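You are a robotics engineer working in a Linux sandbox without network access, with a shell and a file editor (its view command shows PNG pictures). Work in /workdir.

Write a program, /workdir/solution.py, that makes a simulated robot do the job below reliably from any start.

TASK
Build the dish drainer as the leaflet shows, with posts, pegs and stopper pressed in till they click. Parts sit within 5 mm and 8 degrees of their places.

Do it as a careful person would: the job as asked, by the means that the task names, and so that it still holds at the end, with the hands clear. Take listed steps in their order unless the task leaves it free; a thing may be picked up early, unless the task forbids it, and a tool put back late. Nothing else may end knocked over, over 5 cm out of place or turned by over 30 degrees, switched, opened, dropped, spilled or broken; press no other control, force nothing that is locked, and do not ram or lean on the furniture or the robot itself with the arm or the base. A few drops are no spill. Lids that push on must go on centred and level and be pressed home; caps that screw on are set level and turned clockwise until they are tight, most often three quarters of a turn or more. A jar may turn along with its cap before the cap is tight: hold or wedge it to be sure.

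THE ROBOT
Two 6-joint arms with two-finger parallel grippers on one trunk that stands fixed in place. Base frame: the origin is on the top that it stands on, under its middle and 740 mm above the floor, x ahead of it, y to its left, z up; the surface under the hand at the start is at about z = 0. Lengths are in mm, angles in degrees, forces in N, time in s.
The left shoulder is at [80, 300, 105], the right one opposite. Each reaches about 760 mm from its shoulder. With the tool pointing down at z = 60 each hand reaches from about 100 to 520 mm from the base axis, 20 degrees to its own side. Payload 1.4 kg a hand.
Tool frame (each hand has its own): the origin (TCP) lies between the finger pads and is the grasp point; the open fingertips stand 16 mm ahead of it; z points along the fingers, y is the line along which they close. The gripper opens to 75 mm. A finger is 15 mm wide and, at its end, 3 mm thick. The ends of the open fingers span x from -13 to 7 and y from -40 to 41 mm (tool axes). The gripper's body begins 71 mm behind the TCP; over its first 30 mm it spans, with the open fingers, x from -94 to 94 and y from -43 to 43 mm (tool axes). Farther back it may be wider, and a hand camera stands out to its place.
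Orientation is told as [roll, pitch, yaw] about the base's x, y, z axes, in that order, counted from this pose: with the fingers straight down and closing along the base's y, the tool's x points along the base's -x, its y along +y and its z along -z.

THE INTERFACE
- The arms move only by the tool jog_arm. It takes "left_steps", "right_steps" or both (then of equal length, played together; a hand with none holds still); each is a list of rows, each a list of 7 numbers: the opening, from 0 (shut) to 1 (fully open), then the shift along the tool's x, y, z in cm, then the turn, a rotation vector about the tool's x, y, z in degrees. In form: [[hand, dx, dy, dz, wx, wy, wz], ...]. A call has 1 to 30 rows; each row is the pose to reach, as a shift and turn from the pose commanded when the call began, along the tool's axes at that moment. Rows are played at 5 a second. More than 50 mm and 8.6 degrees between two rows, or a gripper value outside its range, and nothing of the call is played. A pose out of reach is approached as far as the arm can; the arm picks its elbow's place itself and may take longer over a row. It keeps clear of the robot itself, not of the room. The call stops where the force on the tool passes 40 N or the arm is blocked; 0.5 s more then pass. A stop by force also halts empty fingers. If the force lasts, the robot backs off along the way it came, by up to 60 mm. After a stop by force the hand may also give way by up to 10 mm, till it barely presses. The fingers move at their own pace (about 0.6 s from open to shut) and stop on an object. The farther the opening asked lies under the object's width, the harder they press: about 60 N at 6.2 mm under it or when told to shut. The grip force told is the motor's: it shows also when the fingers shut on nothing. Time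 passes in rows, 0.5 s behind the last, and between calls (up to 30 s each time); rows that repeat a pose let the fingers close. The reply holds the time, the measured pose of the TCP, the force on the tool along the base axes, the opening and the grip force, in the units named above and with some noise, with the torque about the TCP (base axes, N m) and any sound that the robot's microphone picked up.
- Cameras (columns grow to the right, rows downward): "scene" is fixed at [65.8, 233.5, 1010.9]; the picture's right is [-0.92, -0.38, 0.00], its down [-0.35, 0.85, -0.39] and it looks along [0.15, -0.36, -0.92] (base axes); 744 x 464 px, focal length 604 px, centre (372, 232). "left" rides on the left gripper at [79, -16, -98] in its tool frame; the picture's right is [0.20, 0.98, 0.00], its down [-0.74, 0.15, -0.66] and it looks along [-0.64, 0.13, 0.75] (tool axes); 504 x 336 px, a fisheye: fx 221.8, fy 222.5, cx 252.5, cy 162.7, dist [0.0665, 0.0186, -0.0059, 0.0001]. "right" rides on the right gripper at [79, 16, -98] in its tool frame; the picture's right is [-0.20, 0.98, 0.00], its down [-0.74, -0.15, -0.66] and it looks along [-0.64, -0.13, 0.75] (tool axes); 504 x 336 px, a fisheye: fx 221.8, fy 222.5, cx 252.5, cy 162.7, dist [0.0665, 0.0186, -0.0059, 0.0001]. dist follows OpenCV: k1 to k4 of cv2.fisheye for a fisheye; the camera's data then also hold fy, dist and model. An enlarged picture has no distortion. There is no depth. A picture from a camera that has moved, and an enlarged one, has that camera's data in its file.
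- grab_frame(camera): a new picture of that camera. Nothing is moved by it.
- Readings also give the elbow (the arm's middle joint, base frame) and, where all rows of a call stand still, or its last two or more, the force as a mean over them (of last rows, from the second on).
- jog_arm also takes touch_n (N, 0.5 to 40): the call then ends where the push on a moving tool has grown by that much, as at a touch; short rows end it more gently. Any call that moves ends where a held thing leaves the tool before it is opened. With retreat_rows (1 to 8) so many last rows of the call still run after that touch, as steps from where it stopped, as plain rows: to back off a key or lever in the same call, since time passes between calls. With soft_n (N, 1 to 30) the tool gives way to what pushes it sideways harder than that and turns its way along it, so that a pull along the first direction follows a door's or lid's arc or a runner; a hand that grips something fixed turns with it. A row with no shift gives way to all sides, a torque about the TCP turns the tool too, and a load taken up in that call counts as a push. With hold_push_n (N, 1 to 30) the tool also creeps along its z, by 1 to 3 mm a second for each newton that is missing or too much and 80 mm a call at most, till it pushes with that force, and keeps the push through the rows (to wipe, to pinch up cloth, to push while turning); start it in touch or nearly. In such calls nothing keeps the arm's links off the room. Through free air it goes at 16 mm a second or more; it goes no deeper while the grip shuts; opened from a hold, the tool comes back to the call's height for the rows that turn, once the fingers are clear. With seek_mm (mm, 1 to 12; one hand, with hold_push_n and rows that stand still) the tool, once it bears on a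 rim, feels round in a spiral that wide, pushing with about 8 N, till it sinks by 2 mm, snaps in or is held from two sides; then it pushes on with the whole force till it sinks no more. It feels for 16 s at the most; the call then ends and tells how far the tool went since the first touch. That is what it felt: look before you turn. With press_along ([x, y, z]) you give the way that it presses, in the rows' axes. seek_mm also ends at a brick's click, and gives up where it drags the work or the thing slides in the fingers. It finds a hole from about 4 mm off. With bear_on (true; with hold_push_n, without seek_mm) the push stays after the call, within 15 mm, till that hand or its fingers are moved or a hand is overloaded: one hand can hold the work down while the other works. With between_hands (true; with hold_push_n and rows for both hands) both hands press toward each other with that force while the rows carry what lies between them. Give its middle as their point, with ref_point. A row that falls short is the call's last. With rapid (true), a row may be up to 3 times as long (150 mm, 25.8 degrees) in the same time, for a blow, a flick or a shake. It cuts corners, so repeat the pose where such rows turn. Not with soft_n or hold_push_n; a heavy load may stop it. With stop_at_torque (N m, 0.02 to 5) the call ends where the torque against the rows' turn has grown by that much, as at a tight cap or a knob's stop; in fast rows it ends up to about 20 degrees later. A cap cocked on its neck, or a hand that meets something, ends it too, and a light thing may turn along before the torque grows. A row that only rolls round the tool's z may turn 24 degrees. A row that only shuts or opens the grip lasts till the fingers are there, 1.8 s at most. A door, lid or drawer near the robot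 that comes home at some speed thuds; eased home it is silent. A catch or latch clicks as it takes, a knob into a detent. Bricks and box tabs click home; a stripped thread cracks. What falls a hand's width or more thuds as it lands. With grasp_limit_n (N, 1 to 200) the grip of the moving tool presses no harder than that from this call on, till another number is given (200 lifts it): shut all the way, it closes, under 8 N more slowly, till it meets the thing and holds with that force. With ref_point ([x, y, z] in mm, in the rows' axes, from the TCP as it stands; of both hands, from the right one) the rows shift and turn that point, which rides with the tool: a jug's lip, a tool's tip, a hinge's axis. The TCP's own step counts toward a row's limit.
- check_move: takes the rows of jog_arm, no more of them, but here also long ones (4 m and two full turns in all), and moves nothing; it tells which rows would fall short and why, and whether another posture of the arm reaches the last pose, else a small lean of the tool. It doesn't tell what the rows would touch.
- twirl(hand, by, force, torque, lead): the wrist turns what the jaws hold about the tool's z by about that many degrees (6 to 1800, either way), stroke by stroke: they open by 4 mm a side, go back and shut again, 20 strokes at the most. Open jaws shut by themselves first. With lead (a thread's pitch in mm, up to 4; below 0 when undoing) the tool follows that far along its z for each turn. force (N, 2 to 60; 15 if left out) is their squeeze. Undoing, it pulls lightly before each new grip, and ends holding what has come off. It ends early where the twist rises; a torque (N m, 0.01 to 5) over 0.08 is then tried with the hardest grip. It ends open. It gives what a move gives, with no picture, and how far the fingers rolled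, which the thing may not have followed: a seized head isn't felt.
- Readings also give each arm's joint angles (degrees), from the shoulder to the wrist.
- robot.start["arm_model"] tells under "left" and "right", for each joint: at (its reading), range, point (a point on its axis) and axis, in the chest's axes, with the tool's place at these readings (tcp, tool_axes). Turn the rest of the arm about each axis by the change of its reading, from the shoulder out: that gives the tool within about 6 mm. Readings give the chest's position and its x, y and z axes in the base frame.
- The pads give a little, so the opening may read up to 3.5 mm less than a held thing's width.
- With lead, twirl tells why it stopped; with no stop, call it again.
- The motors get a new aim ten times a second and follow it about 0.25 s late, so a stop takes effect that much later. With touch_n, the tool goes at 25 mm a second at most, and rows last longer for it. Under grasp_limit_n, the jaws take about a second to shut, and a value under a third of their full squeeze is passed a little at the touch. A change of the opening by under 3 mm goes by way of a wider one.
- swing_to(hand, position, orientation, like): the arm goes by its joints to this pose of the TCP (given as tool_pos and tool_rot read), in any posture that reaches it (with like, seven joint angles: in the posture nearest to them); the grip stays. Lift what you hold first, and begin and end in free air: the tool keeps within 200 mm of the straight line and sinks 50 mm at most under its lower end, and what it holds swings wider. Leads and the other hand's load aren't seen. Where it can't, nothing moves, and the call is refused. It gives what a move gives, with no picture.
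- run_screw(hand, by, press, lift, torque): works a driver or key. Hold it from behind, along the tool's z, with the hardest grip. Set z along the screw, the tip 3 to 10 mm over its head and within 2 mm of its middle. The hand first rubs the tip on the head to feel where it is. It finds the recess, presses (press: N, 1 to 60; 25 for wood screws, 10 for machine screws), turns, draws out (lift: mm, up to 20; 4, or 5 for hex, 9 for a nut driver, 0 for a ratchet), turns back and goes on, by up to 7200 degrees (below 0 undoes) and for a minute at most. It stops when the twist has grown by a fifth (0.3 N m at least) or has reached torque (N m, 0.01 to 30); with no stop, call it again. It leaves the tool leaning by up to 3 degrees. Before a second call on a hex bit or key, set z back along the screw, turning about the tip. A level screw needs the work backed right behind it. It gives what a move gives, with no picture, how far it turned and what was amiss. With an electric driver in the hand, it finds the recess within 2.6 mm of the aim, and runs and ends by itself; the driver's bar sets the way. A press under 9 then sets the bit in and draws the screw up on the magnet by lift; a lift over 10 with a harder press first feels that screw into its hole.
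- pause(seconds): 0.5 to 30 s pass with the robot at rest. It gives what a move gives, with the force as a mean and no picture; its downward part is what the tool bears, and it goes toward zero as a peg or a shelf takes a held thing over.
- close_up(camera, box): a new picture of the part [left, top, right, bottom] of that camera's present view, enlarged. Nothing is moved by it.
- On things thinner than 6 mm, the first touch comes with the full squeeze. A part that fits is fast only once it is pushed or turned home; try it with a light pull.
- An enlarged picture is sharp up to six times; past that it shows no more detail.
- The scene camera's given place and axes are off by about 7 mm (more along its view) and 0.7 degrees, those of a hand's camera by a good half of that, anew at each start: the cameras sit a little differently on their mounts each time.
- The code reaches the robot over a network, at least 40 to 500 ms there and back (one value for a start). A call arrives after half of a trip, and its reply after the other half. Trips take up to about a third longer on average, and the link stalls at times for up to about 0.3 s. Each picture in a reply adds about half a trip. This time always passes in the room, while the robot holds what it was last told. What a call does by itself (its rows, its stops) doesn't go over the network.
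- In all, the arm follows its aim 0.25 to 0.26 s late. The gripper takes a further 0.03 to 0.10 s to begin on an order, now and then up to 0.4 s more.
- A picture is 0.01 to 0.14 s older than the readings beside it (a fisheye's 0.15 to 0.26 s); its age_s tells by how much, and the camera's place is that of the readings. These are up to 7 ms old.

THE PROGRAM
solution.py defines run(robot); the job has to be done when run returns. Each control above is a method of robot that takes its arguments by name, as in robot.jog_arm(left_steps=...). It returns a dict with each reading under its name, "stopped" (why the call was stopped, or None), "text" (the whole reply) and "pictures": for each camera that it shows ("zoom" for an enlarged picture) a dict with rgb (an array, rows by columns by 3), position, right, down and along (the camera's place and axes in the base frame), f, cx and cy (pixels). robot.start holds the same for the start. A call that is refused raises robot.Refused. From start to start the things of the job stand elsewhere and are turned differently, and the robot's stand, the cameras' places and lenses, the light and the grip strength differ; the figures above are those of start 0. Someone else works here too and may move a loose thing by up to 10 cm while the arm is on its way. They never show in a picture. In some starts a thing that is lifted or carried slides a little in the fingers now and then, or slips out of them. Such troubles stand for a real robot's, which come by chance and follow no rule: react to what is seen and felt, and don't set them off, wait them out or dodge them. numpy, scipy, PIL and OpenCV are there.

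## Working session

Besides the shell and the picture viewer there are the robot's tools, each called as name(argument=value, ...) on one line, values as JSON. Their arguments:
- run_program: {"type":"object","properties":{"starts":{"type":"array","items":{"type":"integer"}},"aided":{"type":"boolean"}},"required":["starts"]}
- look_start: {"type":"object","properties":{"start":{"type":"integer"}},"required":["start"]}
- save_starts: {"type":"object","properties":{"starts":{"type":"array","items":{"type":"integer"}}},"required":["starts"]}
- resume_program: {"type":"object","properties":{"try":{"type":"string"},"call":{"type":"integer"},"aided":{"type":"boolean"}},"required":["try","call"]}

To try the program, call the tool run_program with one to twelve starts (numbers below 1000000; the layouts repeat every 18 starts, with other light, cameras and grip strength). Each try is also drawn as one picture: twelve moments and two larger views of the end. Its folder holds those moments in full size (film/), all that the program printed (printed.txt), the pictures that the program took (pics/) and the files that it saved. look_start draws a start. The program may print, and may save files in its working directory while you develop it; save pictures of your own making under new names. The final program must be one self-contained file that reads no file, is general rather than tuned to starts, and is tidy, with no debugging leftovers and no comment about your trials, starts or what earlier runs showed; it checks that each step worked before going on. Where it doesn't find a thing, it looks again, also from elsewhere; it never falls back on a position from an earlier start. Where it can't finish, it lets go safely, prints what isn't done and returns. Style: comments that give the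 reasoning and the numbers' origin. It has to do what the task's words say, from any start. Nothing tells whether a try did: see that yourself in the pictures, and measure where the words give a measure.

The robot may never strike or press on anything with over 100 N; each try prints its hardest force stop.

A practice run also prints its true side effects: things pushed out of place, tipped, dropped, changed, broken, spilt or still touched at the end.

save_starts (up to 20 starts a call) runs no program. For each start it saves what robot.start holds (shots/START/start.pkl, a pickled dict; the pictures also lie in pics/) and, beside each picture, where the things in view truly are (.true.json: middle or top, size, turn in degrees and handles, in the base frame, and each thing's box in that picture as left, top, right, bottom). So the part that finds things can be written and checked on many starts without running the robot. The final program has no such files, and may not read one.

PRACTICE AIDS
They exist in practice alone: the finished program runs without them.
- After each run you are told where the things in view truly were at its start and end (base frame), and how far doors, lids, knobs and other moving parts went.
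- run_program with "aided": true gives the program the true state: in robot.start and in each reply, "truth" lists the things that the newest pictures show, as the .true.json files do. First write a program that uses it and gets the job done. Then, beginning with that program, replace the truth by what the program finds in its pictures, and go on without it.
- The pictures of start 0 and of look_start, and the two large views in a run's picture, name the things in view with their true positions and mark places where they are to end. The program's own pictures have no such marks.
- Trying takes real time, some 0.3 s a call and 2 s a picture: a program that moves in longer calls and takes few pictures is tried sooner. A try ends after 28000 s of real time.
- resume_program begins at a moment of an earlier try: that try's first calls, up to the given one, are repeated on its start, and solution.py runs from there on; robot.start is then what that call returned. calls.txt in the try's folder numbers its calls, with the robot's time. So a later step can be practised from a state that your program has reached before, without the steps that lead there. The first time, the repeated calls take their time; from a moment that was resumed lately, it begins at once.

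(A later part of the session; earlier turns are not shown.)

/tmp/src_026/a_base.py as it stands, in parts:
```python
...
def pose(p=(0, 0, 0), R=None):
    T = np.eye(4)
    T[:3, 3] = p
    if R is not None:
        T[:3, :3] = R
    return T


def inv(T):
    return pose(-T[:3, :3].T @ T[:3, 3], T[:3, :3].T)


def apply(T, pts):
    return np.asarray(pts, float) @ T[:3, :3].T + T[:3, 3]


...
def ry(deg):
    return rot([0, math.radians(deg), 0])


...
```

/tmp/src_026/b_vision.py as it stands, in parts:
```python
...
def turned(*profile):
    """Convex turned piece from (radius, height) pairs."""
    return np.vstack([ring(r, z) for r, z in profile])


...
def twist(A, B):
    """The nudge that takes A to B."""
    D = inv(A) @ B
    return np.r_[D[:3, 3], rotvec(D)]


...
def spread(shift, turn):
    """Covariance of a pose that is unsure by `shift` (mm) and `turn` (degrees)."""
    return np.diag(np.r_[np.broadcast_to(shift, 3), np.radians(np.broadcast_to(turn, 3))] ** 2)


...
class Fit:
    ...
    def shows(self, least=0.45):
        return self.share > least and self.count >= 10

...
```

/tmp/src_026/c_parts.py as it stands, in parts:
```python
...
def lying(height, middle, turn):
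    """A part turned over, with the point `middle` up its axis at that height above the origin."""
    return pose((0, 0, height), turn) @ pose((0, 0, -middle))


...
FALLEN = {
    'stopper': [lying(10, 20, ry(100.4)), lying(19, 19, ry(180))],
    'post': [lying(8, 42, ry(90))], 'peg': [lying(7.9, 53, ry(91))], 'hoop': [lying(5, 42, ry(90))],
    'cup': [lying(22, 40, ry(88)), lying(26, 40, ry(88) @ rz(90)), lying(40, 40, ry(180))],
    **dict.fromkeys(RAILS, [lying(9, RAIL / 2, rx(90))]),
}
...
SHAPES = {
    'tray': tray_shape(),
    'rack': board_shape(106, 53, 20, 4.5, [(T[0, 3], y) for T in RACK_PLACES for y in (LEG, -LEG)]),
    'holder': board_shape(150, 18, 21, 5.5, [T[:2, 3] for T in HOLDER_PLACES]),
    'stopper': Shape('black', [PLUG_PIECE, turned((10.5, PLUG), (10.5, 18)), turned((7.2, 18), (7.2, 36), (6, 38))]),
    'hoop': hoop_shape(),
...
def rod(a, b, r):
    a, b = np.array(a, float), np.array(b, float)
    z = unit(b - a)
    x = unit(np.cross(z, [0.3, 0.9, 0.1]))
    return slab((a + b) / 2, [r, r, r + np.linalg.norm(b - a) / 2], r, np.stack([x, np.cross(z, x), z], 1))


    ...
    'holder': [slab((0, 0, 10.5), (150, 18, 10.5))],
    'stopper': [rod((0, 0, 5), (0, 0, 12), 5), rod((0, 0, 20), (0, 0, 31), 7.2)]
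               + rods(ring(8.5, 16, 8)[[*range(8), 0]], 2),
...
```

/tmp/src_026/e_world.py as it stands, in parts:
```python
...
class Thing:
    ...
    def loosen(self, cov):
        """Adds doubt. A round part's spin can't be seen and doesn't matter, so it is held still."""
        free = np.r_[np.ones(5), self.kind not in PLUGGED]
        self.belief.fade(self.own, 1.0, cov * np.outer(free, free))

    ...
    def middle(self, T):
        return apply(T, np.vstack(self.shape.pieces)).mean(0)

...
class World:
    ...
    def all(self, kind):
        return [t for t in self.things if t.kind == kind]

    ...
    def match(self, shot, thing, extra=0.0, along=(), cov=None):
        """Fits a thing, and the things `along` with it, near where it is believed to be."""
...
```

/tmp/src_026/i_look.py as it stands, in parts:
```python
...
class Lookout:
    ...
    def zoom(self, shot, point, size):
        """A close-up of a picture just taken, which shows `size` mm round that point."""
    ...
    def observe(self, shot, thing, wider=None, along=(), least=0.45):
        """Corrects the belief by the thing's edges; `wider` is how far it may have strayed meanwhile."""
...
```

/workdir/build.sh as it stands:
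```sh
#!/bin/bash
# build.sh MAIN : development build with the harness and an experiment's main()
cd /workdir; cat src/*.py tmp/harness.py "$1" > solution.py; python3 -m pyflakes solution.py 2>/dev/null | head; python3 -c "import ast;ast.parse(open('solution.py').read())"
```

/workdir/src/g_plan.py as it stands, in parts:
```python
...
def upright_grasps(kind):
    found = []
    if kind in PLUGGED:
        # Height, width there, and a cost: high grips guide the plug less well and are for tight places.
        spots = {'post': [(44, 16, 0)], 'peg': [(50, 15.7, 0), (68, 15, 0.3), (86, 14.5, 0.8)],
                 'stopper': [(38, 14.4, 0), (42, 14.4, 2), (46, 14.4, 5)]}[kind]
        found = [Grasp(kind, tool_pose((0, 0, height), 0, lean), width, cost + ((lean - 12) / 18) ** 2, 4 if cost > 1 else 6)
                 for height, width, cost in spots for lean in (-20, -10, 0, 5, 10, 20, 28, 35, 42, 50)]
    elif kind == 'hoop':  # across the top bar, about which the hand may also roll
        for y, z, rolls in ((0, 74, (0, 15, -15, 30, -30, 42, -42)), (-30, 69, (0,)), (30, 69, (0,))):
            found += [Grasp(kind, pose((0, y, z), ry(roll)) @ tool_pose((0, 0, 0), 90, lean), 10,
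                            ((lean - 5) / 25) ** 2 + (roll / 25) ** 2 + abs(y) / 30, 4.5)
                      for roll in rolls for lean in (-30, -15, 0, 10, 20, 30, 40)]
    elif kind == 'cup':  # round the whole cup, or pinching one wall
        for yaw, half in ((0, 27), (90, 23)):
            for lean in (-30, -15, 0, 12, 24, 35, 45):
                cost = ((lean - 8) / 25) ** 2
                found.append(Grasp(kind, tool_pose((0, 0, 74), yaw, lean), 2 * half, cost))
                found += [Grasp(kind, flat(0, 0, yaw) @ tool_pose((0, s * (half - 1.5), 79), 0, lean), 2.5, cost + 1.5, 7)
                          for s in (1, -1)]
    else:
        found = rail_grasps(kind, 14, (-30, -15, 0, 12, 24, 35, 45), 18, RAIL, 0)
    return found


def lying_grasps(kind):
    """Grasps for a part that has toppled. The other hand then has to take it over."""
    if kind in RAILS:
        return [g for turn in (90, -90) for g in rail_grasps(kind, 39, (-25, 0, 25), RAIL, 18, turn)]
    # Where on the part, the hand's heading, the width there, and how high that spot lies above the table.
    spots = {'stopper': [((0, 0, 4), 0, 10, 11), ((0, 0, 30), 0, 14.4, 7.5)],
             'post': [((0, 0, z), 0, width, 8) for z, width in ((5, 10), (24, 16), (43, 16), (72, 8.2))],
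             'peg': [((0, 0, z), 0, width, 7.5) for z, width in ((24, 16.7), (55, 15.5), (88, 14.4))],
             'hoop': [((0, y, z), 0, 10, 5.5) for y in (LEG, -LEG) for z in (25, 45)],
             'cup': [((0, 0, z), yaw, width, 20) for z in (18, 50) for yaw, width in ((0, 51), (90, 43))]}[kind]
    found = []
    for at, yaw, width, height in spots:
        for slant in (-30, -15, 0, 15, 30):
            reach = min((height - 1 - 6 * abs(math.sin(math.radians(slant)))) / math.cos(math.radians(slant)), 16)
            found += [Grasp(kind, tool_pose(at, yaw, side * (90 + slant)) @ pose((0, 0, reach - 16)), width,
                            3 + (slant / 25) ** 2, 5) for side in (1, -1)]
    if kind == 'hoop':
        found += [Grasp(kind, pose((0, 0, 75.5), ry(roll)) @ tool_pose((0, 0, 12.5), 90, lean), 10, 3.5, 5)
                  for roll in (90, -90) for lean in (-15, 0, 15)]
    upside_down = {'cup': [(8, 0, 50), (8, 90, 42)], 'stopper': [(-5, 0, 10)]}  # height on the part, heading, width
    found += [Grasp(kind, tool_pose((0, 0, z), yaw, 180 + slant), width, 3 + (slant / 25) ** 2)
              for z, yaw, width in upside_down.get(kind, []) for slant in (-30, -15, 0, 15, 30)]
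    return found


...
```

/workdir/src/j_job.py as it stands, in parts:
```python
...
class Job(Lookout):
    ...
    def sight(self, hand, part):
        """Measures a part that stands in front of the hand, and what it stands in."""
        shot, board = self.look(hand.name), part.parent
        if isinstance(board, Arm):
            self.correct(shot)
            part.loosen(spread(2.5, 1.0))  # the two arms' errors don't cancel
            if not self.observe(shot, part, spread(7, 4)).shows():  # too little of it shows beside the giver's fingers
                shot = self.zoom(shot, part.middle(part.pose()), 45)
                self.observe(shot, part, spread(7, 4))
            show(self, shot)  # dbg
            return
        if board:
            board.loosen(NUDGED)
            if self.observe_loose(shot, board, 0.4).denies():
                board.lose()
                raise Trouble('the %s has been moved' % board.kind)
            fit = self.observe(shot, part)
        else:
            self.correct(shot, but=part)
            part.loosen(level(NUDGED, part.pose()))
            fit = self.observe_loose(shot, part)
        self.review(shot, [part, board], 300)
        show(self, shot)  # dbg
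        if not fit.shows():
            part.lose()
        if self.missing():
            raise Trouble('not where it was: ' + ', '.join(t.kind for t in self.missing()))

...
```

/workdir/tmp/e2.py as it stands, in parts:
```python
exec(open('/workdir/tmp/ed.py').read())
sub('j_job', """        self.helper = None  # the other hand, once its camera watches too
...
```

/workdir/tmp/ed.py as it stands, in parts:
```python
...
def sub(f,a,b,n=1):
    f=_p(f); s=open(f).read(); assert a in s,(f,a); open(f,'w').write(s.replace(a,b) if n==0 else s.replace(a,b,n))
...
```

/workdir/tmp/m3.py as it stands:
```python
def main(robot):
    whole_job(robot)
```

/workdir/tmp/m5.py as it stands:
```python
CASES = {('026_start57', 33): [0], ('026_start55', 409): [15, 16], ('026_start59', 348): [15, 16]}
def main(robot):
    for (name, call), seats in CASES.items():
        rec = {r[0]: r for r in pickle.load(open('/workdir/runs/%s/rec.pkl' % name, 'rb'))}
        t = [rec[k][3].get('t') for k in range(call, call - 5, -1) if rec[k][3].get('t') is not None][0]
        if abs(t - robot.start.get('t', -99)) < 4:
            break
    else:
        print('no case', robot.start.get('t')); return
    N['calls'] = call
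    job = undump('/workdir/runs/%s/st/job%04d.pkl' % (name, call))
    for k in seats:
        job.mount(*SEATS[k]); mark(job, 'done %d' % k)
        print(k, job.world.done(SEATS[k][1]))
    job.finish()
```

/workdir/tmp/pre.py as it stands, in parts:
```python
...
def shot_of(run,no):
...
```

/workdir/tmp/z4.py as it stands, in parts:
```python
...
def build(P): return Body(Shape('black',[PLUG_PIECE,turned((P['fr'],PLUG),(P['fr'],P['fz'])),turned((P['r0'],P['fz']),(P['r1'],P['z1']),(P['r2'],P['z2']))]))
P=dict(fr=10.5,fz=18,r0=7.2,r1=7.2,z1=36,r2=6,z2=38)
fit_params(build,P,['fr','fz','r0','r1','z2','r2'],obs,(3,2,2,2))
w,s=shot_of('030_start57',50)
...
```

View /workdir/tmp/a.png

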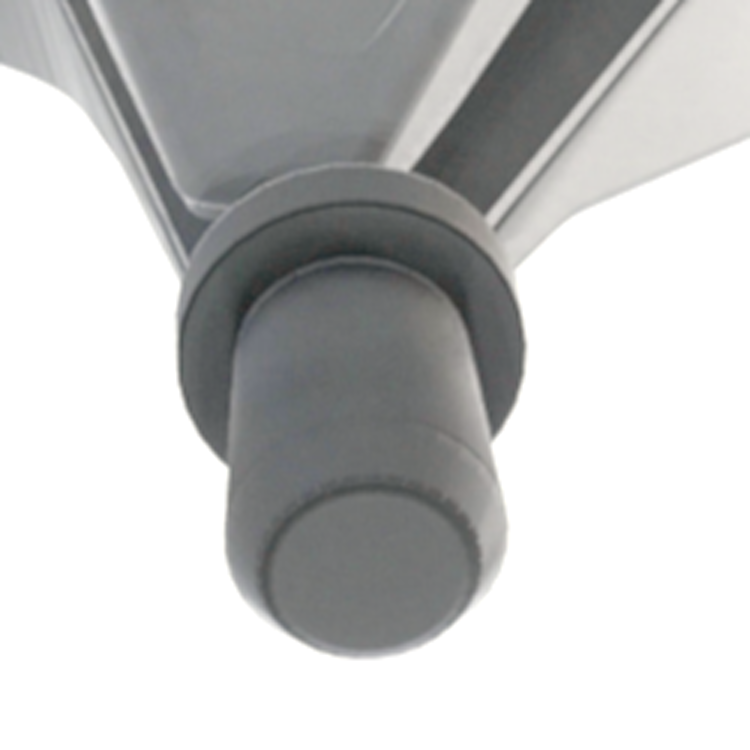

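```bash
cd /workdir && export OMP_NUM_THREADS=1 OPENBLAS_NUM_THREADS=1 && python3 - <<'E'
exec(open('/workdir/tmp/ed.py').read())
sub('tmp/z4.py',"P=dict(fr=10.5,fz=18,r0=7.2,r1=7.2,z1=36,r2=6,z2=38)\nfit_params(build,P,['fr','fz','r0','r1','z2','r2'],obs,(3,2,2,2))",
"P=dict(fr=10.5,fz=18,r0=7.1,r1=8,z1=34.5,r2=6.1,z2=38)\nfit_params(build,P,['fr','r0','r1','z1','z2'],obs,(3,2,2,2))")
sub('src/c_parts.py',"turned((7.2, 18), (7.2, 36), (6, 38))","turned((7.1, 18), (8, 34.5), (6.1, 38))")
sub('src/c_parts.py',"rod((0, 0, 20), (0, 0, 31), 7.2)","rod((0, 0, 20), (0, 0, 31), 7.6)")
sub('src/g_plan.py',"[(38, 14.4, 0), (42, 14.4, 2), (46, 14.4, 5)]","[(38, 15.6, 0), (42, 15.6, 2), (46, 15.6, 5)]")
sub('src/g_plan.py',"((0, 0, 30), 0, 14.4, 7.5)","((0, 0, 30), 0, 15.6, 8)")
sub('src/j_job.py',"""                shot = self.zoom(shot, part.middle(part.pose()), 45)
                self.observe(shot, part, spread(7, 4))
""","""                shot = self.zoom(shot, part.middle(part.pose()), 45)
                self.observe(shot, part)
""")
E
python3 tmp/z4.py | tail -1; cat > tmp/z5.py <<'E'
exec(open('/workdir/tmp/pre.py').read())
for no in (49,50):
    w,s=shot_of('030_start57',no)
    p=w.all('stopper')[0]
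    if no==49: p.loosen(spread(2.5,1.0))
    fit=w.match(s,p); print(fit.share,fit.count,twist(inv(s.pose())@p.pose(),fit.T)*[1,1,1,57,57,57])
    fit=w.match(s,p,spread(7,4)); print(fit.share,fit.count,twist(inv(s.pose())@p.pose(),fit.T)*[1,1,1,57,57,57])
# resting angle of the toppled stopper
import numpy as np
print(np.degrees(np.arctan2(10.5-8,34.5-18)), np.degrees(np.arctan2(10.5-5,14-1.9)))
T=FALLEN['stopper'][0]; print(apply(T,np.vstack(SHAPES['stopper'].pieces))[:,2].min())
for a in (98,98.6,99,100.4):
    T=lying(10,20,ry(a)); pcs=SHAPES['stopper'].pieces; print(a,[apply(T,p)[:,2].min().round(2) for p in pcs])
E
python3 tmp/z5.py
```

```text
fr=10.56(0.05) r0=7.15(0.21) r1=8.03(0.11) z1=35.03(0.36) z2=38.08(0.16)
1.0 11 [ 0.76  3.69 -1.25  0.04  0.16 -0.16]
1.0 11 [ 0.69  4.69  0.7  -1.05  0.65  0.2 ]
1.0 55 [ 1.18  8.41  4.45  0.46  0.77 -0.31]
1.0 56 [ 0.46  8.45  5.99 -1.46  2.22  0.88]
8.615648184164113 24.443954780416536
-0.4860993726402061
98 [np.float64(5.88), np.float64(-0.12), np.float64(0.06)]
98.6 [np.float64(5.95), np.float64(-0.08), np.float64(-0.08)]
99 [np.float64(6.0), np.float64(-0.06), np.float64(-0.17)]
100.4 [np.float64(6.17), np.float64(0.03), np.float64(-0.49)]
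```

```bash
cd /workdir && python3 - <<'E'
exec(open('/workdir/tmp/ed.py').read())
sub('src/c_parts.py',"(8, 34.5), (6.1, 38))","(8, 35), (6.1, 38))")
sub('src/c_parts.py',"lying(10, 20, ry(100.4))","lying(10.1, 20, ry(98.5))")
sub('src/j_job.py',"""            if not self.observe(shot, part, spread(7, 4)).shows():  # too little of it shows beside the giver's fingers
                shot = self.zoom(shot, part.middle(part.pose()), 45)
                self.observe(shot, part)
""","""            self.observe(shot, part, spread(7, 4))
            if part.kind == 'stopper':  # too little of it shows beside the giver's fingers
                shot = self.zoom(shot, part.middle(part.pose()), 45)
                self.observe(shot, part)
""")
E
./build.sh tmp/m5.py
```

```text
(no output)
```

resume_program(try="026_start57", call=32)

```text
start 57: the program ran to its end; ended at 199 s after 39 calls; force stops 0; side effects: none; picture: runs/031_start57/film.png
truly, at the start (base frame, mm): drip tray middle [354.0, -351.0, 11.0], turned -86.0 degrees; plate hoop middle [259.0, -601.0, 47.0], turned 3.0 degrees; plate hoop middle [295.0, -599.0, 47.0], turned 3.0 degrees; plate hoop middle [331.0, -597.0, 47.0], turned 3.0 degrees; plate hoop middle [366.0, -595.0, 47.0], turned 3.0 degrees; plate hoop middle [402.0, -594.0, 47.0], turned 3.0 degrees; plate hoop middle [438.0, -592.0, 47.0], turned 3.0 degrees; cutlery cup middle [96.0, -581.0, 40.0], turned 134.0 degrees; cutlery cup middle [315.0, -706.0, 40.0], turned 88.0 degrees; long rail middle [181.0, -360.0, 7.0], turned -89.0 degrees; short rail middle [-14.0, -210.0, 7.0], turned -90.0 degrees; long rail middle [217.0, -360.0, 7.0], turned -90.0 degrees; short rail middle [349.0, -130.0, 7.0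], turned -1.0 degrees; corner post middle [231.0, -61.0, 50.0], turned 94.0 degrees; corner post middle [275.0, -58.0, 50.0], turned 94.0 degrees; corner post middle [319.0, -55.0, 50.0], turned 94.0 degrees
truly, at the end (base frame, mm): drip tray middle [354.0, -351.0, 11.0], turned -86.0 degrees; plate hoop middle [259.0, -601.0, 47.0], turned 3.0 degrees; plate hoop middle [295.0, -599.0, 47.0], turned 3.0 degrees; plate hoop middle [331.0, -597.0, 47.0], turned 3.0 degrees; plate hoop middle [366.0, -595.0, 47.0], turned 3.0 degrees; plate hoop middle [402.0, -594.0, 47.0], turned 3.0 degrees; plate hoop middle [438.0, -592.0, 47.0], turned 3.0 degrees; cutlery cup middle [96.0, -581.0, 40.0], turned 134.0 degrees; cutlery cup middle [315.0, -706.0, 40.0], turned 88.0 degrees; long rail middle [181.0, -360.0, 7.0], turned -89.0 degrees; short rail middle [-14.0, -210.0, 7.0], turned -90.0 degrees; long rail middle [217.0, -360.0, 7.0], turned -90.0 degrees; short rail middle [349.0, -130.0, 7.0], turned -1.0 degrees; corner post middle [231.0, -61.0, 50.0], turned 94.0 degrees; corner post middle [275.0, -58.0, 50.0], turned 94.0 degrees; corner post middle [319.0, -55.0, 50.0], turned 94.0 degrees
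0 True
```

```bash
cd /workdir && ./build.sh tmp/m3.py && rm -rf /tmp/src_032 && cp -r src /tmp/src_032
```

```text
(no output)
```

run_program(starts=[44,55,58,59,60,47,49,51,52,53,56,61])

```text
start 44: the program ran to its end; ended at 1146 s after 541 calls; force stops 0; side effects: none; picture: runs/032_start44/film.png
truly, at the start (base frame, mm): drip tray middle [412.0, -67.0, 11.0], turned -92.0 degrees; plate hoop middle [248.0, -361.0, 47.0], turned 17.0 degrees; plate hoop middle [282.0, -351.0, 47.0], turned 17.0 degrees; plate hoop middle [317.0, -341.0, 47.0], turned 17.0 degrees; plate hoop middle [351.0, -330.0, 47.0], turned 17.0 degrees; plate hoop middle [386.0, -320.0, 47.0], turned 17.0 degrees; plate hoop middle [420.0, -310.0, 47.0], turned 17.0 degrees; cutlery cup middle [156.0, -355.0, 40.0], turned 15.0 degrees; cutlery cup middle [79.0, -136.0, 40.0], turned -133.0 degrees; long rail middle [188.0, -18.0, 7.0], turned -96.0 degrees; short rail middle [422.0, 131.0, 7.0], turned -5.0 degrees; long rail middle [271.0, -37.0, 7.0], turned -91.0 degrees; short rail middle [323.0, 198.0, 7.0], turned -4.0 degrees; corner post middle [374.0, 278.0, 50.0], turned 84.0 degrees; corner post middle [418.0, 273.0, 50.0], turned 84.0 degrees; corner post middle [461.0, 269.0, 50.0], turned 84.0 degrees
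truly, at the end (base frame, mm): drip tray middle [414.0, -66.0, 11.0], turned -92.0 degrees; plate hoop middle [413.0, -83.0, 47.0], turned 88.0 degrees; plate hoop middle [414.0, -57.0, 47.0], turned 88.0 degrees; plate hoop middle [415.0, -29.0, 47.0], turned 88.0 degrees; plate hoop middle [417.0, -3.0, 47.0], turned 88.0 degrees; plate hoop middle [417.0, 25.0, 47.0], turned 88.0 degrees; plate hoop middle [418.0, 51.0, 47.0], turned 88.0 degrees; cutlery cup middle [376.0, -170.0, 45.0], turned 88.0 degrees; cutlery cup middle [444.0, -171.0, 45.0], turned 88.0 degrees; long rail middle [497.0, -70.0, 68.0], turned -92.0 degrees; short rail middle [409.0, -209.0, 82.0], turned -2.0 degrees; long rail middle [331.0, -64.0, 68.0], turned -92.0 degrees; short rail middle [418.0, 76.0, 82.0], turned -2.0 degrees; corner post middle [493.0, -212.0, 50.0], turned 27.0 degrees; corner post middle [327.0, -207.0, 50.0], turned -48.0 degrees; corner post middle [502.0, 74.0, 50.0], turned 66.0 degrees
short rail: the short rail slipped out of the fingers
The dish drainer is built.

start 55: the program ran to its end; ended at 1025 s after 506 calls; force stops 0; side effects: none; picture: runs/032_start55/film.png
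truly, at the start (base frame, mm): drip tray middle [419.0, -106.0, 11.0], turned -90.0 degrees; plate hoop middle [270.0, -339.0, 47.0], turned -2.0 degrees; plate hoop middle [306.0, -340.0, 47.0], turned -2.0 degrees; plate hoop middle [342.0, -341.0, 47.0], turned -2.0 degrees; plate hoop middle [378.0, -343.0, 47.0], turned -2.0 degrees; plate hoop middle [414.0, -344.0, 47.0], turned -2.0 degrees; plate hoop middle [450.0, -346.0, 47.0], turned -2.0 degrees; cutlery cup middle [147.0, -405.0, 40.0], turned 76.0 degrees; cutlery cup middle [575.0, -408.0, 40.0], turned 144.0 degrees; long rail middle [205.0, -93.0, 7.0], turned -95.0 degrees; short rail middle [396.0, 87.0, 7.0], turned 0.0 degrees; long rail middle [109.0, -84.0, 7.0], turned 85.0 degrees; short rail middle [338.0, 142.0, 7.0], turned 2.0 degrees; corner post middle [278.0, 190.0, 50.0], turned 90.0 degrees; corner post middle [322.0, 190.0, 50.0], turned 90.0 degrees; corner post middle [366.0, 190.0, 50.0], turned 90.0 degrees
truly, at the end (base frame, mm): drip tray middle [427.0, -106.0, 11.0], turned -89.0 degrees; plate hoop middle [427.0, -123.0, 47.0], turned 91.0 degrees; plate hoop middle [427.0, -96.0, 47.0], turned 91.0 degrees; plate hoop middle [427.0, -69.0, 47.0], turned 91.0 degrees; plate hoop middle [426.0, -42.0, 47.0], turned 91.0 degrees; plate hoop middle [425.0, -15.0, 47.0], turned 91.0 degrees; plate hoop middle [425.0, 12.0, 47.0], turned 91.0 degrees; cutlery cup middle [463.0, -209.0, 45.0], turned -89.0 degrees; cutlery cup middle [395.0, -210.0, 45.0], turned -88.0 degrees; long rail middle [344.0, -108.0, 68.0], turned -89.0 degrees; short rail middle [424.0, 37.0, 82.0], turned 2.0 degrees; long rail middle [510.0, -104.0, 68.0], turned 91.0 degrees; short rail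 middle [430.0, -249.0, 82.0], turned 1.0 degrees; corner post middle [513.0, -247.0, 50.0], turned 24.0 degrees; corner post middle [347.0, -251.0, 50.0], turned 23.0 degrees; corner post middle [507.0, 39.0, 50.0], turned 77.0 degrees
long rail: something holds the right arm back
long rail: out of reach
The dish drainer is built.

start 58: the program ran to its end; ended at 878 s after 383 calls; force stops 0; side effects: none; picture: runs/032_start58/film.png
truly, at the start (base frame, mm): drip tray middle [363.0, -371.0, 11.0], turned -92.0 degrees; plate hoop middle [258.0, -665.0, 47.0], turned 19.0 degrees; plate hoop middle [292.0, -654.0, 47.0], turned 19.0 degrees; plate hoop middle [326.0, -642.0, 47.0], turned 19.0 degrees; plate hoop middle [361.0, -631.0, 47.0], turned 19.0 degrees; plate hoop middle [395.0, -619.0, 47.0], turned 19.0 degrees; plate hoop middle [429.0, -608.0, 47.0], turned 19.0 degrees; cutlery cup middle [30.0, -464.0, 40.0], turned 57.0 degrees; cutlery cup middle [88.0, -595.0, 40.0], turned 120.0 degrees; long rail middle [153.0, -241.0, 7.0], turned 97.0 degrees; short rail middle [350.0, -175.0, 7.0], turned -2.0 degrees; long rail middle [213.0, -341.0, 7.0], turned -93.0 degrees; short rail middle [427.0, -119.0, 7.0], turned 1.0 degrees; corner post middle [284.0, -28.0, 50.0], turned 90.0 degrees; corner post middle [328.0, -27.0, 50.0], turned 90.0 degrees; corner post middle [372.0, -27.0, 50.0], turned 90.0 degrees
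truly, at the end (base frame, mm): drip tray middle [363.0, -371.0, 11.0], turned -92.0 degrees; plate hoop middle [362.0, -388.0, 47.0], turned 88.0 degrees; plate hoop middle [364.0, -361.0, 47.0], turned 88.0 degrees; plate hoop middle [365.0, -335.0, 47.0], turned 88.0 degrees; plate hoop middle [366.0, -307.0, 47.0], turned 88.0 degrees; plate hoop middle [367.0, -280.0, 47.0], turned 88.0 degrees; plate hoop middle [368.0, -253.0, 47.0], turned 88.0 degrees; cutlery cup middle [324.0, -473.0, 45.0], turned 87.0 degrees; cutlery cup middle [392.0, -476.0, 45.0], turned 88.0 degrees; long rail middle [280.0, -368.0, 68.0], turned 88.0 degrees; short rail middle [369.0, -228.0, 82.0], turned -2.0 degrees; long rail middle [446.0, -374.0, 68.0], turned 88.0 degrees; short rail middle [357.0, -514.0, 82.0], turned -2.0 degrees; corner post middle [440.0, -517.0, 50.0], turned -18.0 degrees; corner post middle [274.0, -511.0, 50.0], turned -25.0 degrees; corner post middle [452.0, -232.0, 50.0], turned 13.0 degrees
The dish drainer is built.

start 59: the program ran to its end; ended at 1108 s after 446 calls; force stops 0; side effects: none; picture: runs/032_start59/film.png
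truly, at the start (base frame, mm): drip tray middle [363.0, -258.0, 11.0], turned -87.0 degrees; plate hoop middle [223.0, -551.0, 47.0], turned 4.0 degrees; plate hoop middle [259.0, -548.0, 47.0], turned 4.0 degrees; plate hoop middle [295.0, -545.0, 47.0], turned 4.0 degrees; plate hoop middle [331.0, -542.0, 47.0], turned 4.0 degrees; plate hoop middle [367.0, -540.0, 47.0], turned 4.0 degrees; plate hoop middle [403.0, -537.0, 47.0], turned 4.0 degrees; cutlery cup middle [109.0, -419.0, 40.0], turned 40.0 degrees; cutlery cup middle [109.0, -523.0, 40.0], turned -21.0 degrees; long rail middle [151.0, -157.0, 7.0], turned 85.0 degrees; short rail middle [336.0, -54.0, 7.0], turned 2.0 degrees; long rail middle [210.0, -245.0, 7.0], turned -86.0 degrees; short rail middle [346.0, -16.0, 7.0], turned 0.0 degrees; corner post middle [298.0, 33.0, 50.0], turned 89.0 degrees; corner post middle [342.0, 33.0, 50.0], turned 89.0 degrees; corner post middle [386.0, 32.0, 50.0], turned 89.0 degrees
truly, at the end (base frame, mm): drip tray middle [365.0, -258.0, 11.0], turned -87.0 degrees; plate hoop middle [365.0, -275.0, 47.0], turned 94.0 degrees; plate hoop middle [363.0, -248.0, 47.0], turned 94.0 degrees; plate hoop middle [362.0, -222.0, 47.0], turned 94.0 degrees; plate hoop middle [361.0, -195.0, 47.0], turned 93.0 degrees; plate hoop middle [359.0, -167.0, 47.0], turned 94.0 degrees; plate hoop middle [358.0, -140.0, 47.0], turned 94.0 degrees; cutlery cup middle [336.0, -364.0, 45.0], turned -86.0 degrees; cutlery cup middle [405.0, -360.0, 45.0], turned -86.0 degrees; long rail middle [281.0, -263.0, 68.0], turned 93.0 degrees; short rail middle [373.0, -401.0, 82.0], turned 3.0 degrees; long rail middle [448.0, -254.0, 68.0], turned 93.0 degrees; short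 rail middle [356.0, -115.0, 82.0], turned 3.0 degrees; corner post middle [456.0, -396.0, 50.0], turned 65.0 degrees; corner post middle [290.0, -406.0, 50.0], turned 49.0 degrees; corner post middle [439.0, -111.0, 50.0], turned 95.0 degrees
stopper: out of reach
short rail: the short rail slipped out of the fingers
The dish drainer is built.

start 60: the program ran to its end; ended at 986 s after 407 calls; force stops 0; side effects: none; picture: runs/032_start60/film.png
truly, at the start (base frame, mm): drip tray middle [401.0, -317.0, 11.0], turned -88.0 degrees; plate hoop middle [313.0, -579.0, 47.0], turned -14.0 degrees; plate hoop middle [348.0, -587.0, 47.0], turned -14.0 degrees; plate hoop middle [383.0, -596.0, 47.0], turned -14.0 degrees; plate hoop middle [418.0, -604.0, 47.0], turned -14.0 degrees; plate hoop middle [453.0, -613.0, 47.0], turned -14.0 degrees; plate hoop middle [488.0, -621.0, 47.0], turned -14.0 degrees; cutlery cup middle [161.0, -370.0, 40.0], turned -81.0 degrees; cutlery cup middle [196.0, -590.0, 40.0], turned 85.0 degrees; long rail middle [219.0, -327.0, 7.0], turned -90.0 degrees; short rail middle [384.0, -119.0, 7.0], turned 5.0 degrees; long rail middle [257.0, -328.0, 7.0], turned -92.0 degrees; short rail middle [325.0, -64.0, 7.0], turned -1.0 degrees; corner post middle [210.0, -4.0, 50.0], turned 98.0 degrees; corner post middle [253.0, 3.0, 50.0], turned 98.0 degrees; corner post middle [297.0, 9.0, 50.0], turned 98.0 degrees
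truly, at the end (base frame, mm): drip tray middle [400.0, -316.0, 11.0], turned -89.0 degrees; plate hoop middle [398.0, -198.0, 47.0], turned 92.0 degrees; plate hoop middle [399.0, -225.0, 47.0], turned 92.0 degrees; plate hoop middle [399.0, -252.0, 47.0], turned 91.0 degrees; plate hoop middle [400.0, -279.0, 47.0], turned 91.0 degrees; plate hoop middle [400.0, -306.0, 47.0], turned 91.0 degrees; plate hoop middle [401.0, -333.0, 47.0], turned 91.0 degrees; cutlery cup middle [368.0, -421.0, 45.0], turned -89.0 degrees; cutlery cup middle [436.0, -419.0, 45.0], turned 91.0 degrees; long rail middle [484.0, -313.0, 68.0], turned -89.0 degrees; short rail middle [396.0, -173.0, 82.0], turned 1.0 degrees; long rail middle [318.0, -318.0, 68.0], turned 91.0 degrees; short rail middle [405.0, -459.0, 82.0], turned 2.0 degrees; corner post middle [487.0, -457.0, 50.0], turned 56.0 degrees; corner post middle [321.0, -461.0, 50.0], turned 48.0 degrees; corner post middle [480.0, -171.0, 50.0], turned 92.0 degrees
The dish drainer is built.

start 47: the program ran to its end; ended at 1026 s after 514 calls; force stops 0; side effects: none; picture: runs/032_start47/film.png
truly, at the start (base frame, mm): drip tray middle [423.0, -304.0, 11.0], turned -91.0 degrees; plate hoop middle [314.0, -546.0, 47.0], turned -1.0 degrees; plate hoop middle [350.0, -546.0, 47.0], turned -1.0 degrees; plate hoop middle [386.0, -547.0, 47.0], turned -1.0 degrees; plate hoop middle [422.0, -547.0, 47.0], turned -1.0 degrees; plate hoop middle [458.0, -548.0, 47.0], turned -1.0 degrees; plate hoop middle [494.0, -548.0, 47.0], turned -1.0 degrees; cutlery cup middle [219.0, -621.0, 40.0], turned 11.0 degrees; cutlery cup middle [101.0, -459.0, 40.0], turned 169.0 degrees; long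 rail middle [212.0, -336.0, 7.0], turned -94.0 degrees; short rail middle [406.0, -105.0, 7.0], turned -3.0 degrees; long rail middle [264.0, -291.0, 7.0], turned -91.0 degrees; short rail middle [461.0, -57.0, 7.0], turned 0.0 degrees; corner post middle [197.0, 21.0, 50.0], turned 88.0 degrees; corner post middle [241.0, 20.0, 50.0], turned 88.0 degrees; corner post middle [285.0, 18.0, 50.0], turned 88.0 degrees
truly, at the end (base frame, mm): drip tray middle [423.0, -303.0, 11.0], turned -91.0 degrees; plate hoop middle [423.0, -320.0, 47.0], turned 89.0 degrees; plate hoop middle [423.0, -293.0, 47.0], turned 89.0 degrees; plate hoop middle [424.0, -266.0, 47.0], turned 89.0 degrees; plate hoop middle [425.0, -239.0, 47.0], turned 89.0 degrees; plate hoop middle [426.0, -213.0, 47.0], turned 89.0 degrees; plate hoop middle [426.0, -185.0, 47.0], turned 89.0 degrees; cutlery cup middle [388.0, -406.0, 45.0], turned 89.0 degrees; cutlery cup middle [454.0, -407.0, 45.0], turned -91.0 degrees; long rail middle [506.0, -305.0, 68.0], turned -91.0 degrees; short rail middle [427.0, -160.0, 82.0], turned -1.0 degrees; long rail middle [341.0, -301.0, 68.0], turned -91.0 degrees; short rail middle [421.0, -447.0, 82.0], turned -1.0 degrees; corner post middle [337.0, -444.0, 50.0], turned 44.0 degrees; corner post middle [510.0, -162.0, 50.0], turned 6.0 degrees; corner post middle [344.0, -158.0, 50.0], turned 105.0 degrees
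cup: not where it was: cup
cup: not where it was: cup
The dish drainer is built.

start 49: the program ran to its end; ended at 1347 s after 600 calls; force stops 0; side effects: none; picture: runs/032_start49/film.png
truly, at the start (base frame, mm): drip tray middle [385.0, -305.0, 11.0], turned -84.0 degrees; plate hoop middle [316.0, -556.0, 47.0], turned 3.0 degrees; plate hoop middle [351.0, -554.0, 47.0], turned 3.0 degrees; plate hoop middle [387.0, -553.0, 47.0], turned 3.0 degrees; plate hoop middle [423.0, -551.0, 47.0], turned 3.0 degrees; plate hoop middle [459.0, -549.0, 47.0], turned 3.0 degrees; plate hoop middle [495.0, -548.0, 47.0], turned 3.0 degrees; cutlery cup middle [229.0, -651.0, 40.0], turned -49.0 degrees; cutlery cup middle [374.0, -653.0, 40.0], turned 92.0 degrees; long rail middle [215.0, -447.0, 7.0], turned -92.0 degrees; short rail middle [425.0, -104.0, 7.0], turned -4.0 degrees; long rail middle [104.0, -517.0, 7.0], turned 70.0 degrees; short rail middle [350.0, -51.0, 7.0], turned -2.0 degrees; corner post middle [219.0, 15.0, 50.0], turned 86.0 degrees; corner post middle [263.0, 12.0, 50.0], turned 86.0 degrees; corner post middle [306.0, 9.0, 50.0], turned 86.0 degrees
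truly, at the end (base frame, mm): drip tray middle [390.0, -303.0, 11.0], turned -84.0 degrees; plate hoop middle [391.0, -321.0, 47.0], turned 96.0 degrees; plate hoop middle [388.0, -293.0, 47.0], turned 96.0 degrees; plate hoop middle [386.0, -266.0, 47.0], turned 96.0 degrees; plate hoop middle [383.0, -240.0, 47.0], turned 96.0 degrees; plate hoop middle [381.0, -213.0, 47.0], turned 96.0 degrees; plate hoop middle [377.0, -186.0, 47.0], turned 96.0 degrees; cutlery cup middle [435.0, -403.0, 45.0], turned 96.0 degrees; cutlery cup middle [368.0, -411.0, 45.0], turned 96.0 degrees; long rail middle [472.0, -296.0, 68.0], turned 96.0 degrees; short rail middle [405.0, -445.0, 82.0], turned 6.0 degrees; long rail middle [308.0, -312.0, 68.0], turned 96.0 degrees; short rail middle [376.0, -161.0, 82.0], turned 6.0 degrees; corner post middle [487.0, -437.0, 50.0], turned 60.0 degrees; corner post middle [322.0, -454.0, 50.0], turned 44.0 degrees; corner post middle [458.0, -153.0, 50.0], turned 90.0 degrees
hoop: the hoop does not go in
hoop: the hoop does not go in
short rail: the short rail slipped out of the fingers
The dish drainer is built.

start 51: the program ran to its end; ended at 983 s after 407 calls; force stops 0; side effects: none; picture: runs/032_start51/film.png
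truly, at the start (base frame, mm): drip tray middle [405.0, -304.0, 11.0], turned -88.0 degrees; plate hoop middle [310.0, -614.0, 47.0], turned 8.0 degrees; plate hoop middle [346.0, -609.0, 47.0], turned 8.0 degrees; plate hoop middle [382.0, -604.0, 47.0], turned 8.0 degrees; plate hoop middle [417.0, -599.0, 47.0], turned 8.0 degrees; plate hoop middle [453.0, -594.0, 47.0], turned 8.0 degrees; plate hoop middle [489.0, -589.0, 47.0], turned 8.0 degrees; cutlery cup middle [242.0, -557.0, 40.0], turned -3.0 degrees; cutlery cup middle [104.0, -528.0, 40.0], turned 157.0 degrees; long rail middle [171.0, -322.0, 7.0], turned -87.0 degrees; short rail middle [402.0, -105.0, 7.0], turned -2.0 degrees; long rail middle [247.0, -306.0, 7.0], turned -91.0 degrees; short rail middle [162.0, -94.0, 7.0], turned 165.0 degrees; corner post middle [287.0, -11.0, 50.0], turned 90.0 degrees; corner post middle [331.0, -11.0, 50.0], turned 90.0 degrees; corner post middle [375.0, -11.0, 50.0], turned 90.0 degrees
truly, at the end (base frame, mm): drip tray middle [406.0, -304.0, 11.0], turned -88.0 degrees; plate hoop middle [406.0, -321.0, 47.0], turned 92.0 degrees; plate hoop middle [406.0, -294.0, 47.0], turned 92.0 degrees; plate hoop middle [405.0, -268.0, 47.0], turned 92.0 degrees; plate hoop middle [404.0, -240.0, 47.0], turned 92.0 degrees; plate hoop middle [403.0, -214.0, 47.0], turned 92.0 degrees; plate hoop middle [402.0, -186.0, 47.0], turned 92.0 degrees; cutlery cup middle [443.0, -408.0, 45.0], turned -89.0 degrees; cutlery cup middle [374.0, -409.0, 45.0], turned -88.0 degrees; long rail middle [323.0, -306.0, 68.0], turned 92.0 degrees; short rail middle [411.0, -447.0, 82.0], turned 2.0 degrees; long rail middle [489.0, -301.0, 68.0], turned 92.0 degrees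; short rail middle [400.0, -161.0, 82.0], turned -178.0 degrees; corner post middle [493.0, -445.0, 50.0], turned 56.0 degrees; corner post middle [327.0, -450.0, 50.0], turned 62.0 degrees; corner post middle [484.0, -159.0, 50.0], turned 92.0 degrees
The dish drainer is built.

start 52: the program ran to its end; ended at 906 s after 419 calls; force stops 0; side effects: none; picture: runs/032_start52/film.png
truly, at the start (base frame, mm): drip tray middle [412.0, -256.0, 11.0], turned -87.0 degrees; plate hoop middle [307.0, -591.0, 47.0], turned -9.0 degrees; plate hoop middle [342.0, -597.0, 47.0], turned -9.0 degrees; plate hoop middle [378.0, -603.0, 47.0], turned -9.0 degrees; plate hoop middle [413.0, -609.0, 47.0], turned -9.0 degrees; plate hoop middle [449.0, -615.0, 47.0], turned -9.0 degrees; plate hoop middle [484.0, -621.0, 47.0], turned -9.0 degrees; cutlery cup middle [89.0, -445.0, 40.0], turned 64.0 degrees; cutlery cup middle [202.0, -629.0, 40.0], turned 146.0 degrees; long rail middle [199.0, -303.0, 7.0], turned -92.0 degrees; short rail middle [132.0, -161.0, 7.0], turned -96.0 degrees; long rail middle [261.0, -317.0, 7.0], turned -84.0 degrees; short rail middle [396.0, -66.0, 7.0], turned 0.0 degrees; corner post middle [146.0, -22.0, 50.0], turned 91.0 degrees; corner post middle [190.0, -22.0, 50.0], turned 91.0 degrees; corner post middle [234.0, -21.0, 50.0], turned 91.0 degrees
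truly, at the end (base frame, mm): drip tray middle [412.0, -256.0, 11.0], turned -87.0 degrees; plate hoop middle [407.0, -138.0, 47.0], turned 93.0 degrees; plate hoop middle [408.0, -165.0, 47.0], turned 93.0 degrees; plate hoop middle [409.0, -192.0, 47.0], turned 93.0 degrees; plate hoop middle [411.0, -219.0, 47.0], turned 93.0 degrees; plate hoop middle [412.0, -246.0, 47.0], turned 93.0 degrees; plate hoop middle [412.0, -273.0, 47.0], turned 92.0 degrees; cutlery cup middle [449.0, -358.0, 45.0], turned 92.0 degrees; cutlery cup middle [383.0, -361.0, 45.0], turned -86.0 degrees; long rail middle [330.0, -259.0, 68.0], turned -87.0 degrees; short rail middle [418.0, -399.0, 82.0], turned -177.0 degrees; long rail middle [494.0, -252.0, 68.0], turned -87.0 degrees; short rail middle [405.0, -114.0, 82.0], turned 2.0 degrees; corner post middle [335.0, -403.0, 50.0], turned 70.0 degrees; corner post middle [488.0, -110.0, 50.0], turned 94.0 degrees; corner post middle [323.0, -117.0, 50.0], turned 122.0 degrees
The dish drainer is built.

start 53: the program ran to its end; ended at 887 s after 392 calls; force stops 0; side effects: none; picture: runs/032_start53/film.png
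truly, at the start (base frame, mm): drip tray middle [364.0, -259.0, 11.0], turned -90.0 degrees; plate hoop middle [236.0, -557.0, 47.0], turned 2.0 degrees; plate hoop middle [272.0, -556.0, 47.0], turned 2.0 degrees; plate hoop middle [307.0, -555.0, 47.0], turned 2.0 degrees; plate hoop middle [343.0, -554.0, 47.0], turned 2.0 degrees; plate hoop middle [379.0, -553.0, 47.0], turned 2.0 degrees; plate hoop middle [415.0, -552.0, 47.0], turned 2.0 degrees; cutlery cup middle [144.0, -433.0, 40.0], turned -10.0 degrees; cutlery cup middle [96.0, -579.0, 40.0], turned 125.0 degrees; long rail middle [168.0, -171.0, 7.0], turned 84.0 degrees; short rail middle [326.0, -54.0, 7.0], turned -2.0 degrees; long rail middle [225.0, -279.0, 7.0], turned -88.0 degrees; short rail middle [350.0, -10.0, 7.0], turned 2.0 degrees; corner post middle [218.0, 56.0, 50.0], turned 90.0 degrees; corner post middle [262.0, 57.0, 50.0], turned 90.0 degrees; corner post middle [306.0, 57.0, 50.0], turned 90.0 degrees
truly, at the end (base frame, mm): drip tray middle [364.0, -259.0, 11.0], turned -91.0 degrees; plate hoop middle [364.0, -275.0, 47.0], turned 90.0 degrees; plate hoop middle [364.0, -249.0, 47.0], turned 90.0 degrees; plate hoop middle [364.0, -222.0, 47.0], turned 89.0 degrees; plate hoop middle [365.0, -195.0, 47.0], turned 90.0 degrees; plate hoop middle [365.0, -168.0, 47.0], turned 89.0 degrees; plate hoop middle [365.0, -141.0, 47.0], turned 89.0 degrees; cutlery cup middle [397.0, -362.0, 45.0], turned -90.0 degrees; cutlery cup middle [330.0, -362.0, 45.0], turned -90.0 degrees; long rail middle [281.0, -258.0, 68.0], turned 89.0 degrees; short rail middle [365.0, -116.0, 82.0], turned -1.0 degrees; long rail middle [447.0, -259.0, 68.0], turned 89.0 degrees; short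 rail middle [363.0, -402.0, 82.0], turned -1.0 degrees; corner post middle [280.0, -401.0, 50.0], turned 52.0 degrees; corner post middle [449.0, -117.0, 50.0], turned 82.0 degrees; corner post middle [283.0, -115.0, 50.0], turned 30.0 degrees
The dish drainer is built.

start 56: the program ran to its end; ended at 990 s after 405 calls; force stops 0; side effects: none; picture: runs/032_start56/film.png
truly, at the start (base frame, mm): drip tray middle [411.0, -210.0, 11.0], turned -90.0 degrees; plate hoop middle [346.0, -503.0, 47.0], turned 3.0 degrees; plate hoop middle [382.0, -501.0, 47.0], turned 3.0 degrees; plate hoop middle [418.0, -500.0, 47.0], turned 3.0 degrees; plate hoop middle [454.0, -498.0, 47.0], turned 3.0 degrees; plate hoop middle [490.0, -496.0, 47.0], turned 3.0 degrees; plate hoop middle [526.0, -495.0, 47.0], turned 3.0 degrees; cutlery cup middle [248.0, -504.0, 40.0], turned -86.0 degrees; cutlery cup middle [142.0, -475.0, 40.0], turned -129.0 degrees; long rail middle [189.0, -218.0, 7.0], turned -95.0 degrees; short rail middle [308.0, -9.0, 7.0], turned -175.0 degrees; long rail middle [256.0, -258.0, 7.0], turned -84.0 degrees; short rail middle [408.0, 54.0, 7.0], turned -8.0 degrees; corner post middle [296.0, 122.0, 50.0], turned 87.0 degrees; corner post middle [340.0, 120.0, 50.0], turned 87.0 degrees; corner post middle [384.0, 118.0, 50.0], turned 87.0 degrees
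truly, at the end (base frame, mm): drip tray middle [428.0, -207.0, 11.0], turned -89.0 degrees; plate hoop middle [429.0, -224.0, 47.0], turned 92.0 degrees; plate hoop middle [428.0, -197.0, 47.0], turned 92.0 degrees; plate hoop middle [427.0, -171.0, 47.0], turned 91.0 degrees; plate hoop middle [427.0, -144.0, 47.0], turned 91.0 degrees; plate hoop middle [426.0, -116.0, 47.0], turned 92.0 degrees; plate hoop middle [426.0, -90.0, 47.0], turned 91.0 degrees; cutlery cup middle [396.0, -311.0, 45.0], turned -88.0 degrees; cutlery cup middle [464.0, -310.0, 45.0], turned -89.0 degrees; long rail middle [512.0, -205.0, 68.0], turned 91.0 degrees; short rail middle [432.0, -350.0, 82.0], turned -178.0 degrees; long rail middle [344.0, -209.0, 68.0], turned -89.0 degrees; short rail middle [424.0, -65.0, 82.0], turned 2.0 degrees; corner post middle [514.0, -348.0, 50.0], turned 9.0 degrees; corner post middle [348.0, -352.0, 50.0], turned -1.0 degrees; corner post middle [507.0, -62.0, 50.0], turned 16.0 degrees
The dish drainer is built.

start 61: the program ran to its end; ended at 1034 s after 480 calls; force stops 0; side effects: none; picture: runs/032_start61/film.png
truly, at the start (base frame, mm): drip tray middle [389.0, -220.0, 11.0], turned -86.0 degrees; plate hoop middle [316.0, -458.0, 47.0], turned 0.0 degrees; plate hoop middle [352.0, -458.0, 47.0], turned 0.0 degrees; plate hoop middle [388.0, -458.0, 47.0], turned 0.0 degrees; plate hoop middle [424.0, -458.0, 47.0], turned 0.0 degrees; plate hoop middle [460.0, -458.0, 47.0], turned 0.0 degrees; plate hoop middle [496.0, -458.0, 47.0], turned 0.0 degrees; cutlery cup middle [415.0, -565.0, 40.0], turned 111.0 degrees; cutlery cup middle [191.0, -487.0, 40.0], turned 15.0 degrees; long rail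 middle [240.0, -158.0, 7.0], turned 88.0 degrees; short rail middle [410.0, -19.0, 7.0], turned -2.0 degrees; long rail middle [171.0, -214.0, 7.0], turned 95.0 degrees; short rail middle [386.0, 31.0, 7.0], turned -1.0 degrees; corner post middle [206.0, 80.0, 50.0], turned 91.0 degrees; corner post middle [250.0, 80.0, 50.0], turned 91.0 degrees; corner post middle [294.0, 81.0, 50.0], turned 91.0 degrees
truly, at the end (base frame, mm): drip tray middle [389.0, -220.0, 11.0], turned -86.0 degrees; plate hoop middle [389.0, -237.0, 47.0], turned 94.0 degrees; plate hoop middle [387.0, -211.0, 47.0], turned 94.0 degrees; plate hoop middle [385.0, -183.0, 47.0], turned 94.0 degrees; plate hoop middle [384.0, -157.0, 47.0], turned 94.0 degrees; plate hoop middle [382.0, -130.0, 47.0], turned 94.0 degrees; plate hoop middle [380.0, -102.0, 47.0], turned 95.0 degrees; cutlery cup middle [361.0, -326.0, 45.0], turned -86.0 degrees; cutlery cup middle [430.0, -321.0, 45.0], turned 94.0 degrees; long rail middle [471.0, -215.0, 68.0], turned -86.0 degrees; short rail middle [399.0, -363.0, 82.0], turned 4.0 degrees; long rail middle [306.0, -227.0, 68.0], turned 94.0 degrees; short rail middle [378.0, -78.0, 82.0], turned 4.0 degrees; corner post middle [482.0, -357.0, 50.0], turned 66.0 degrees; corner post middle [316.0, -369.0, 50.0], turned 57.0 degrees; corner post middle [461.0, -72.0, 50.0], turned 88.0 degrees
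The dish drainer is built.
```

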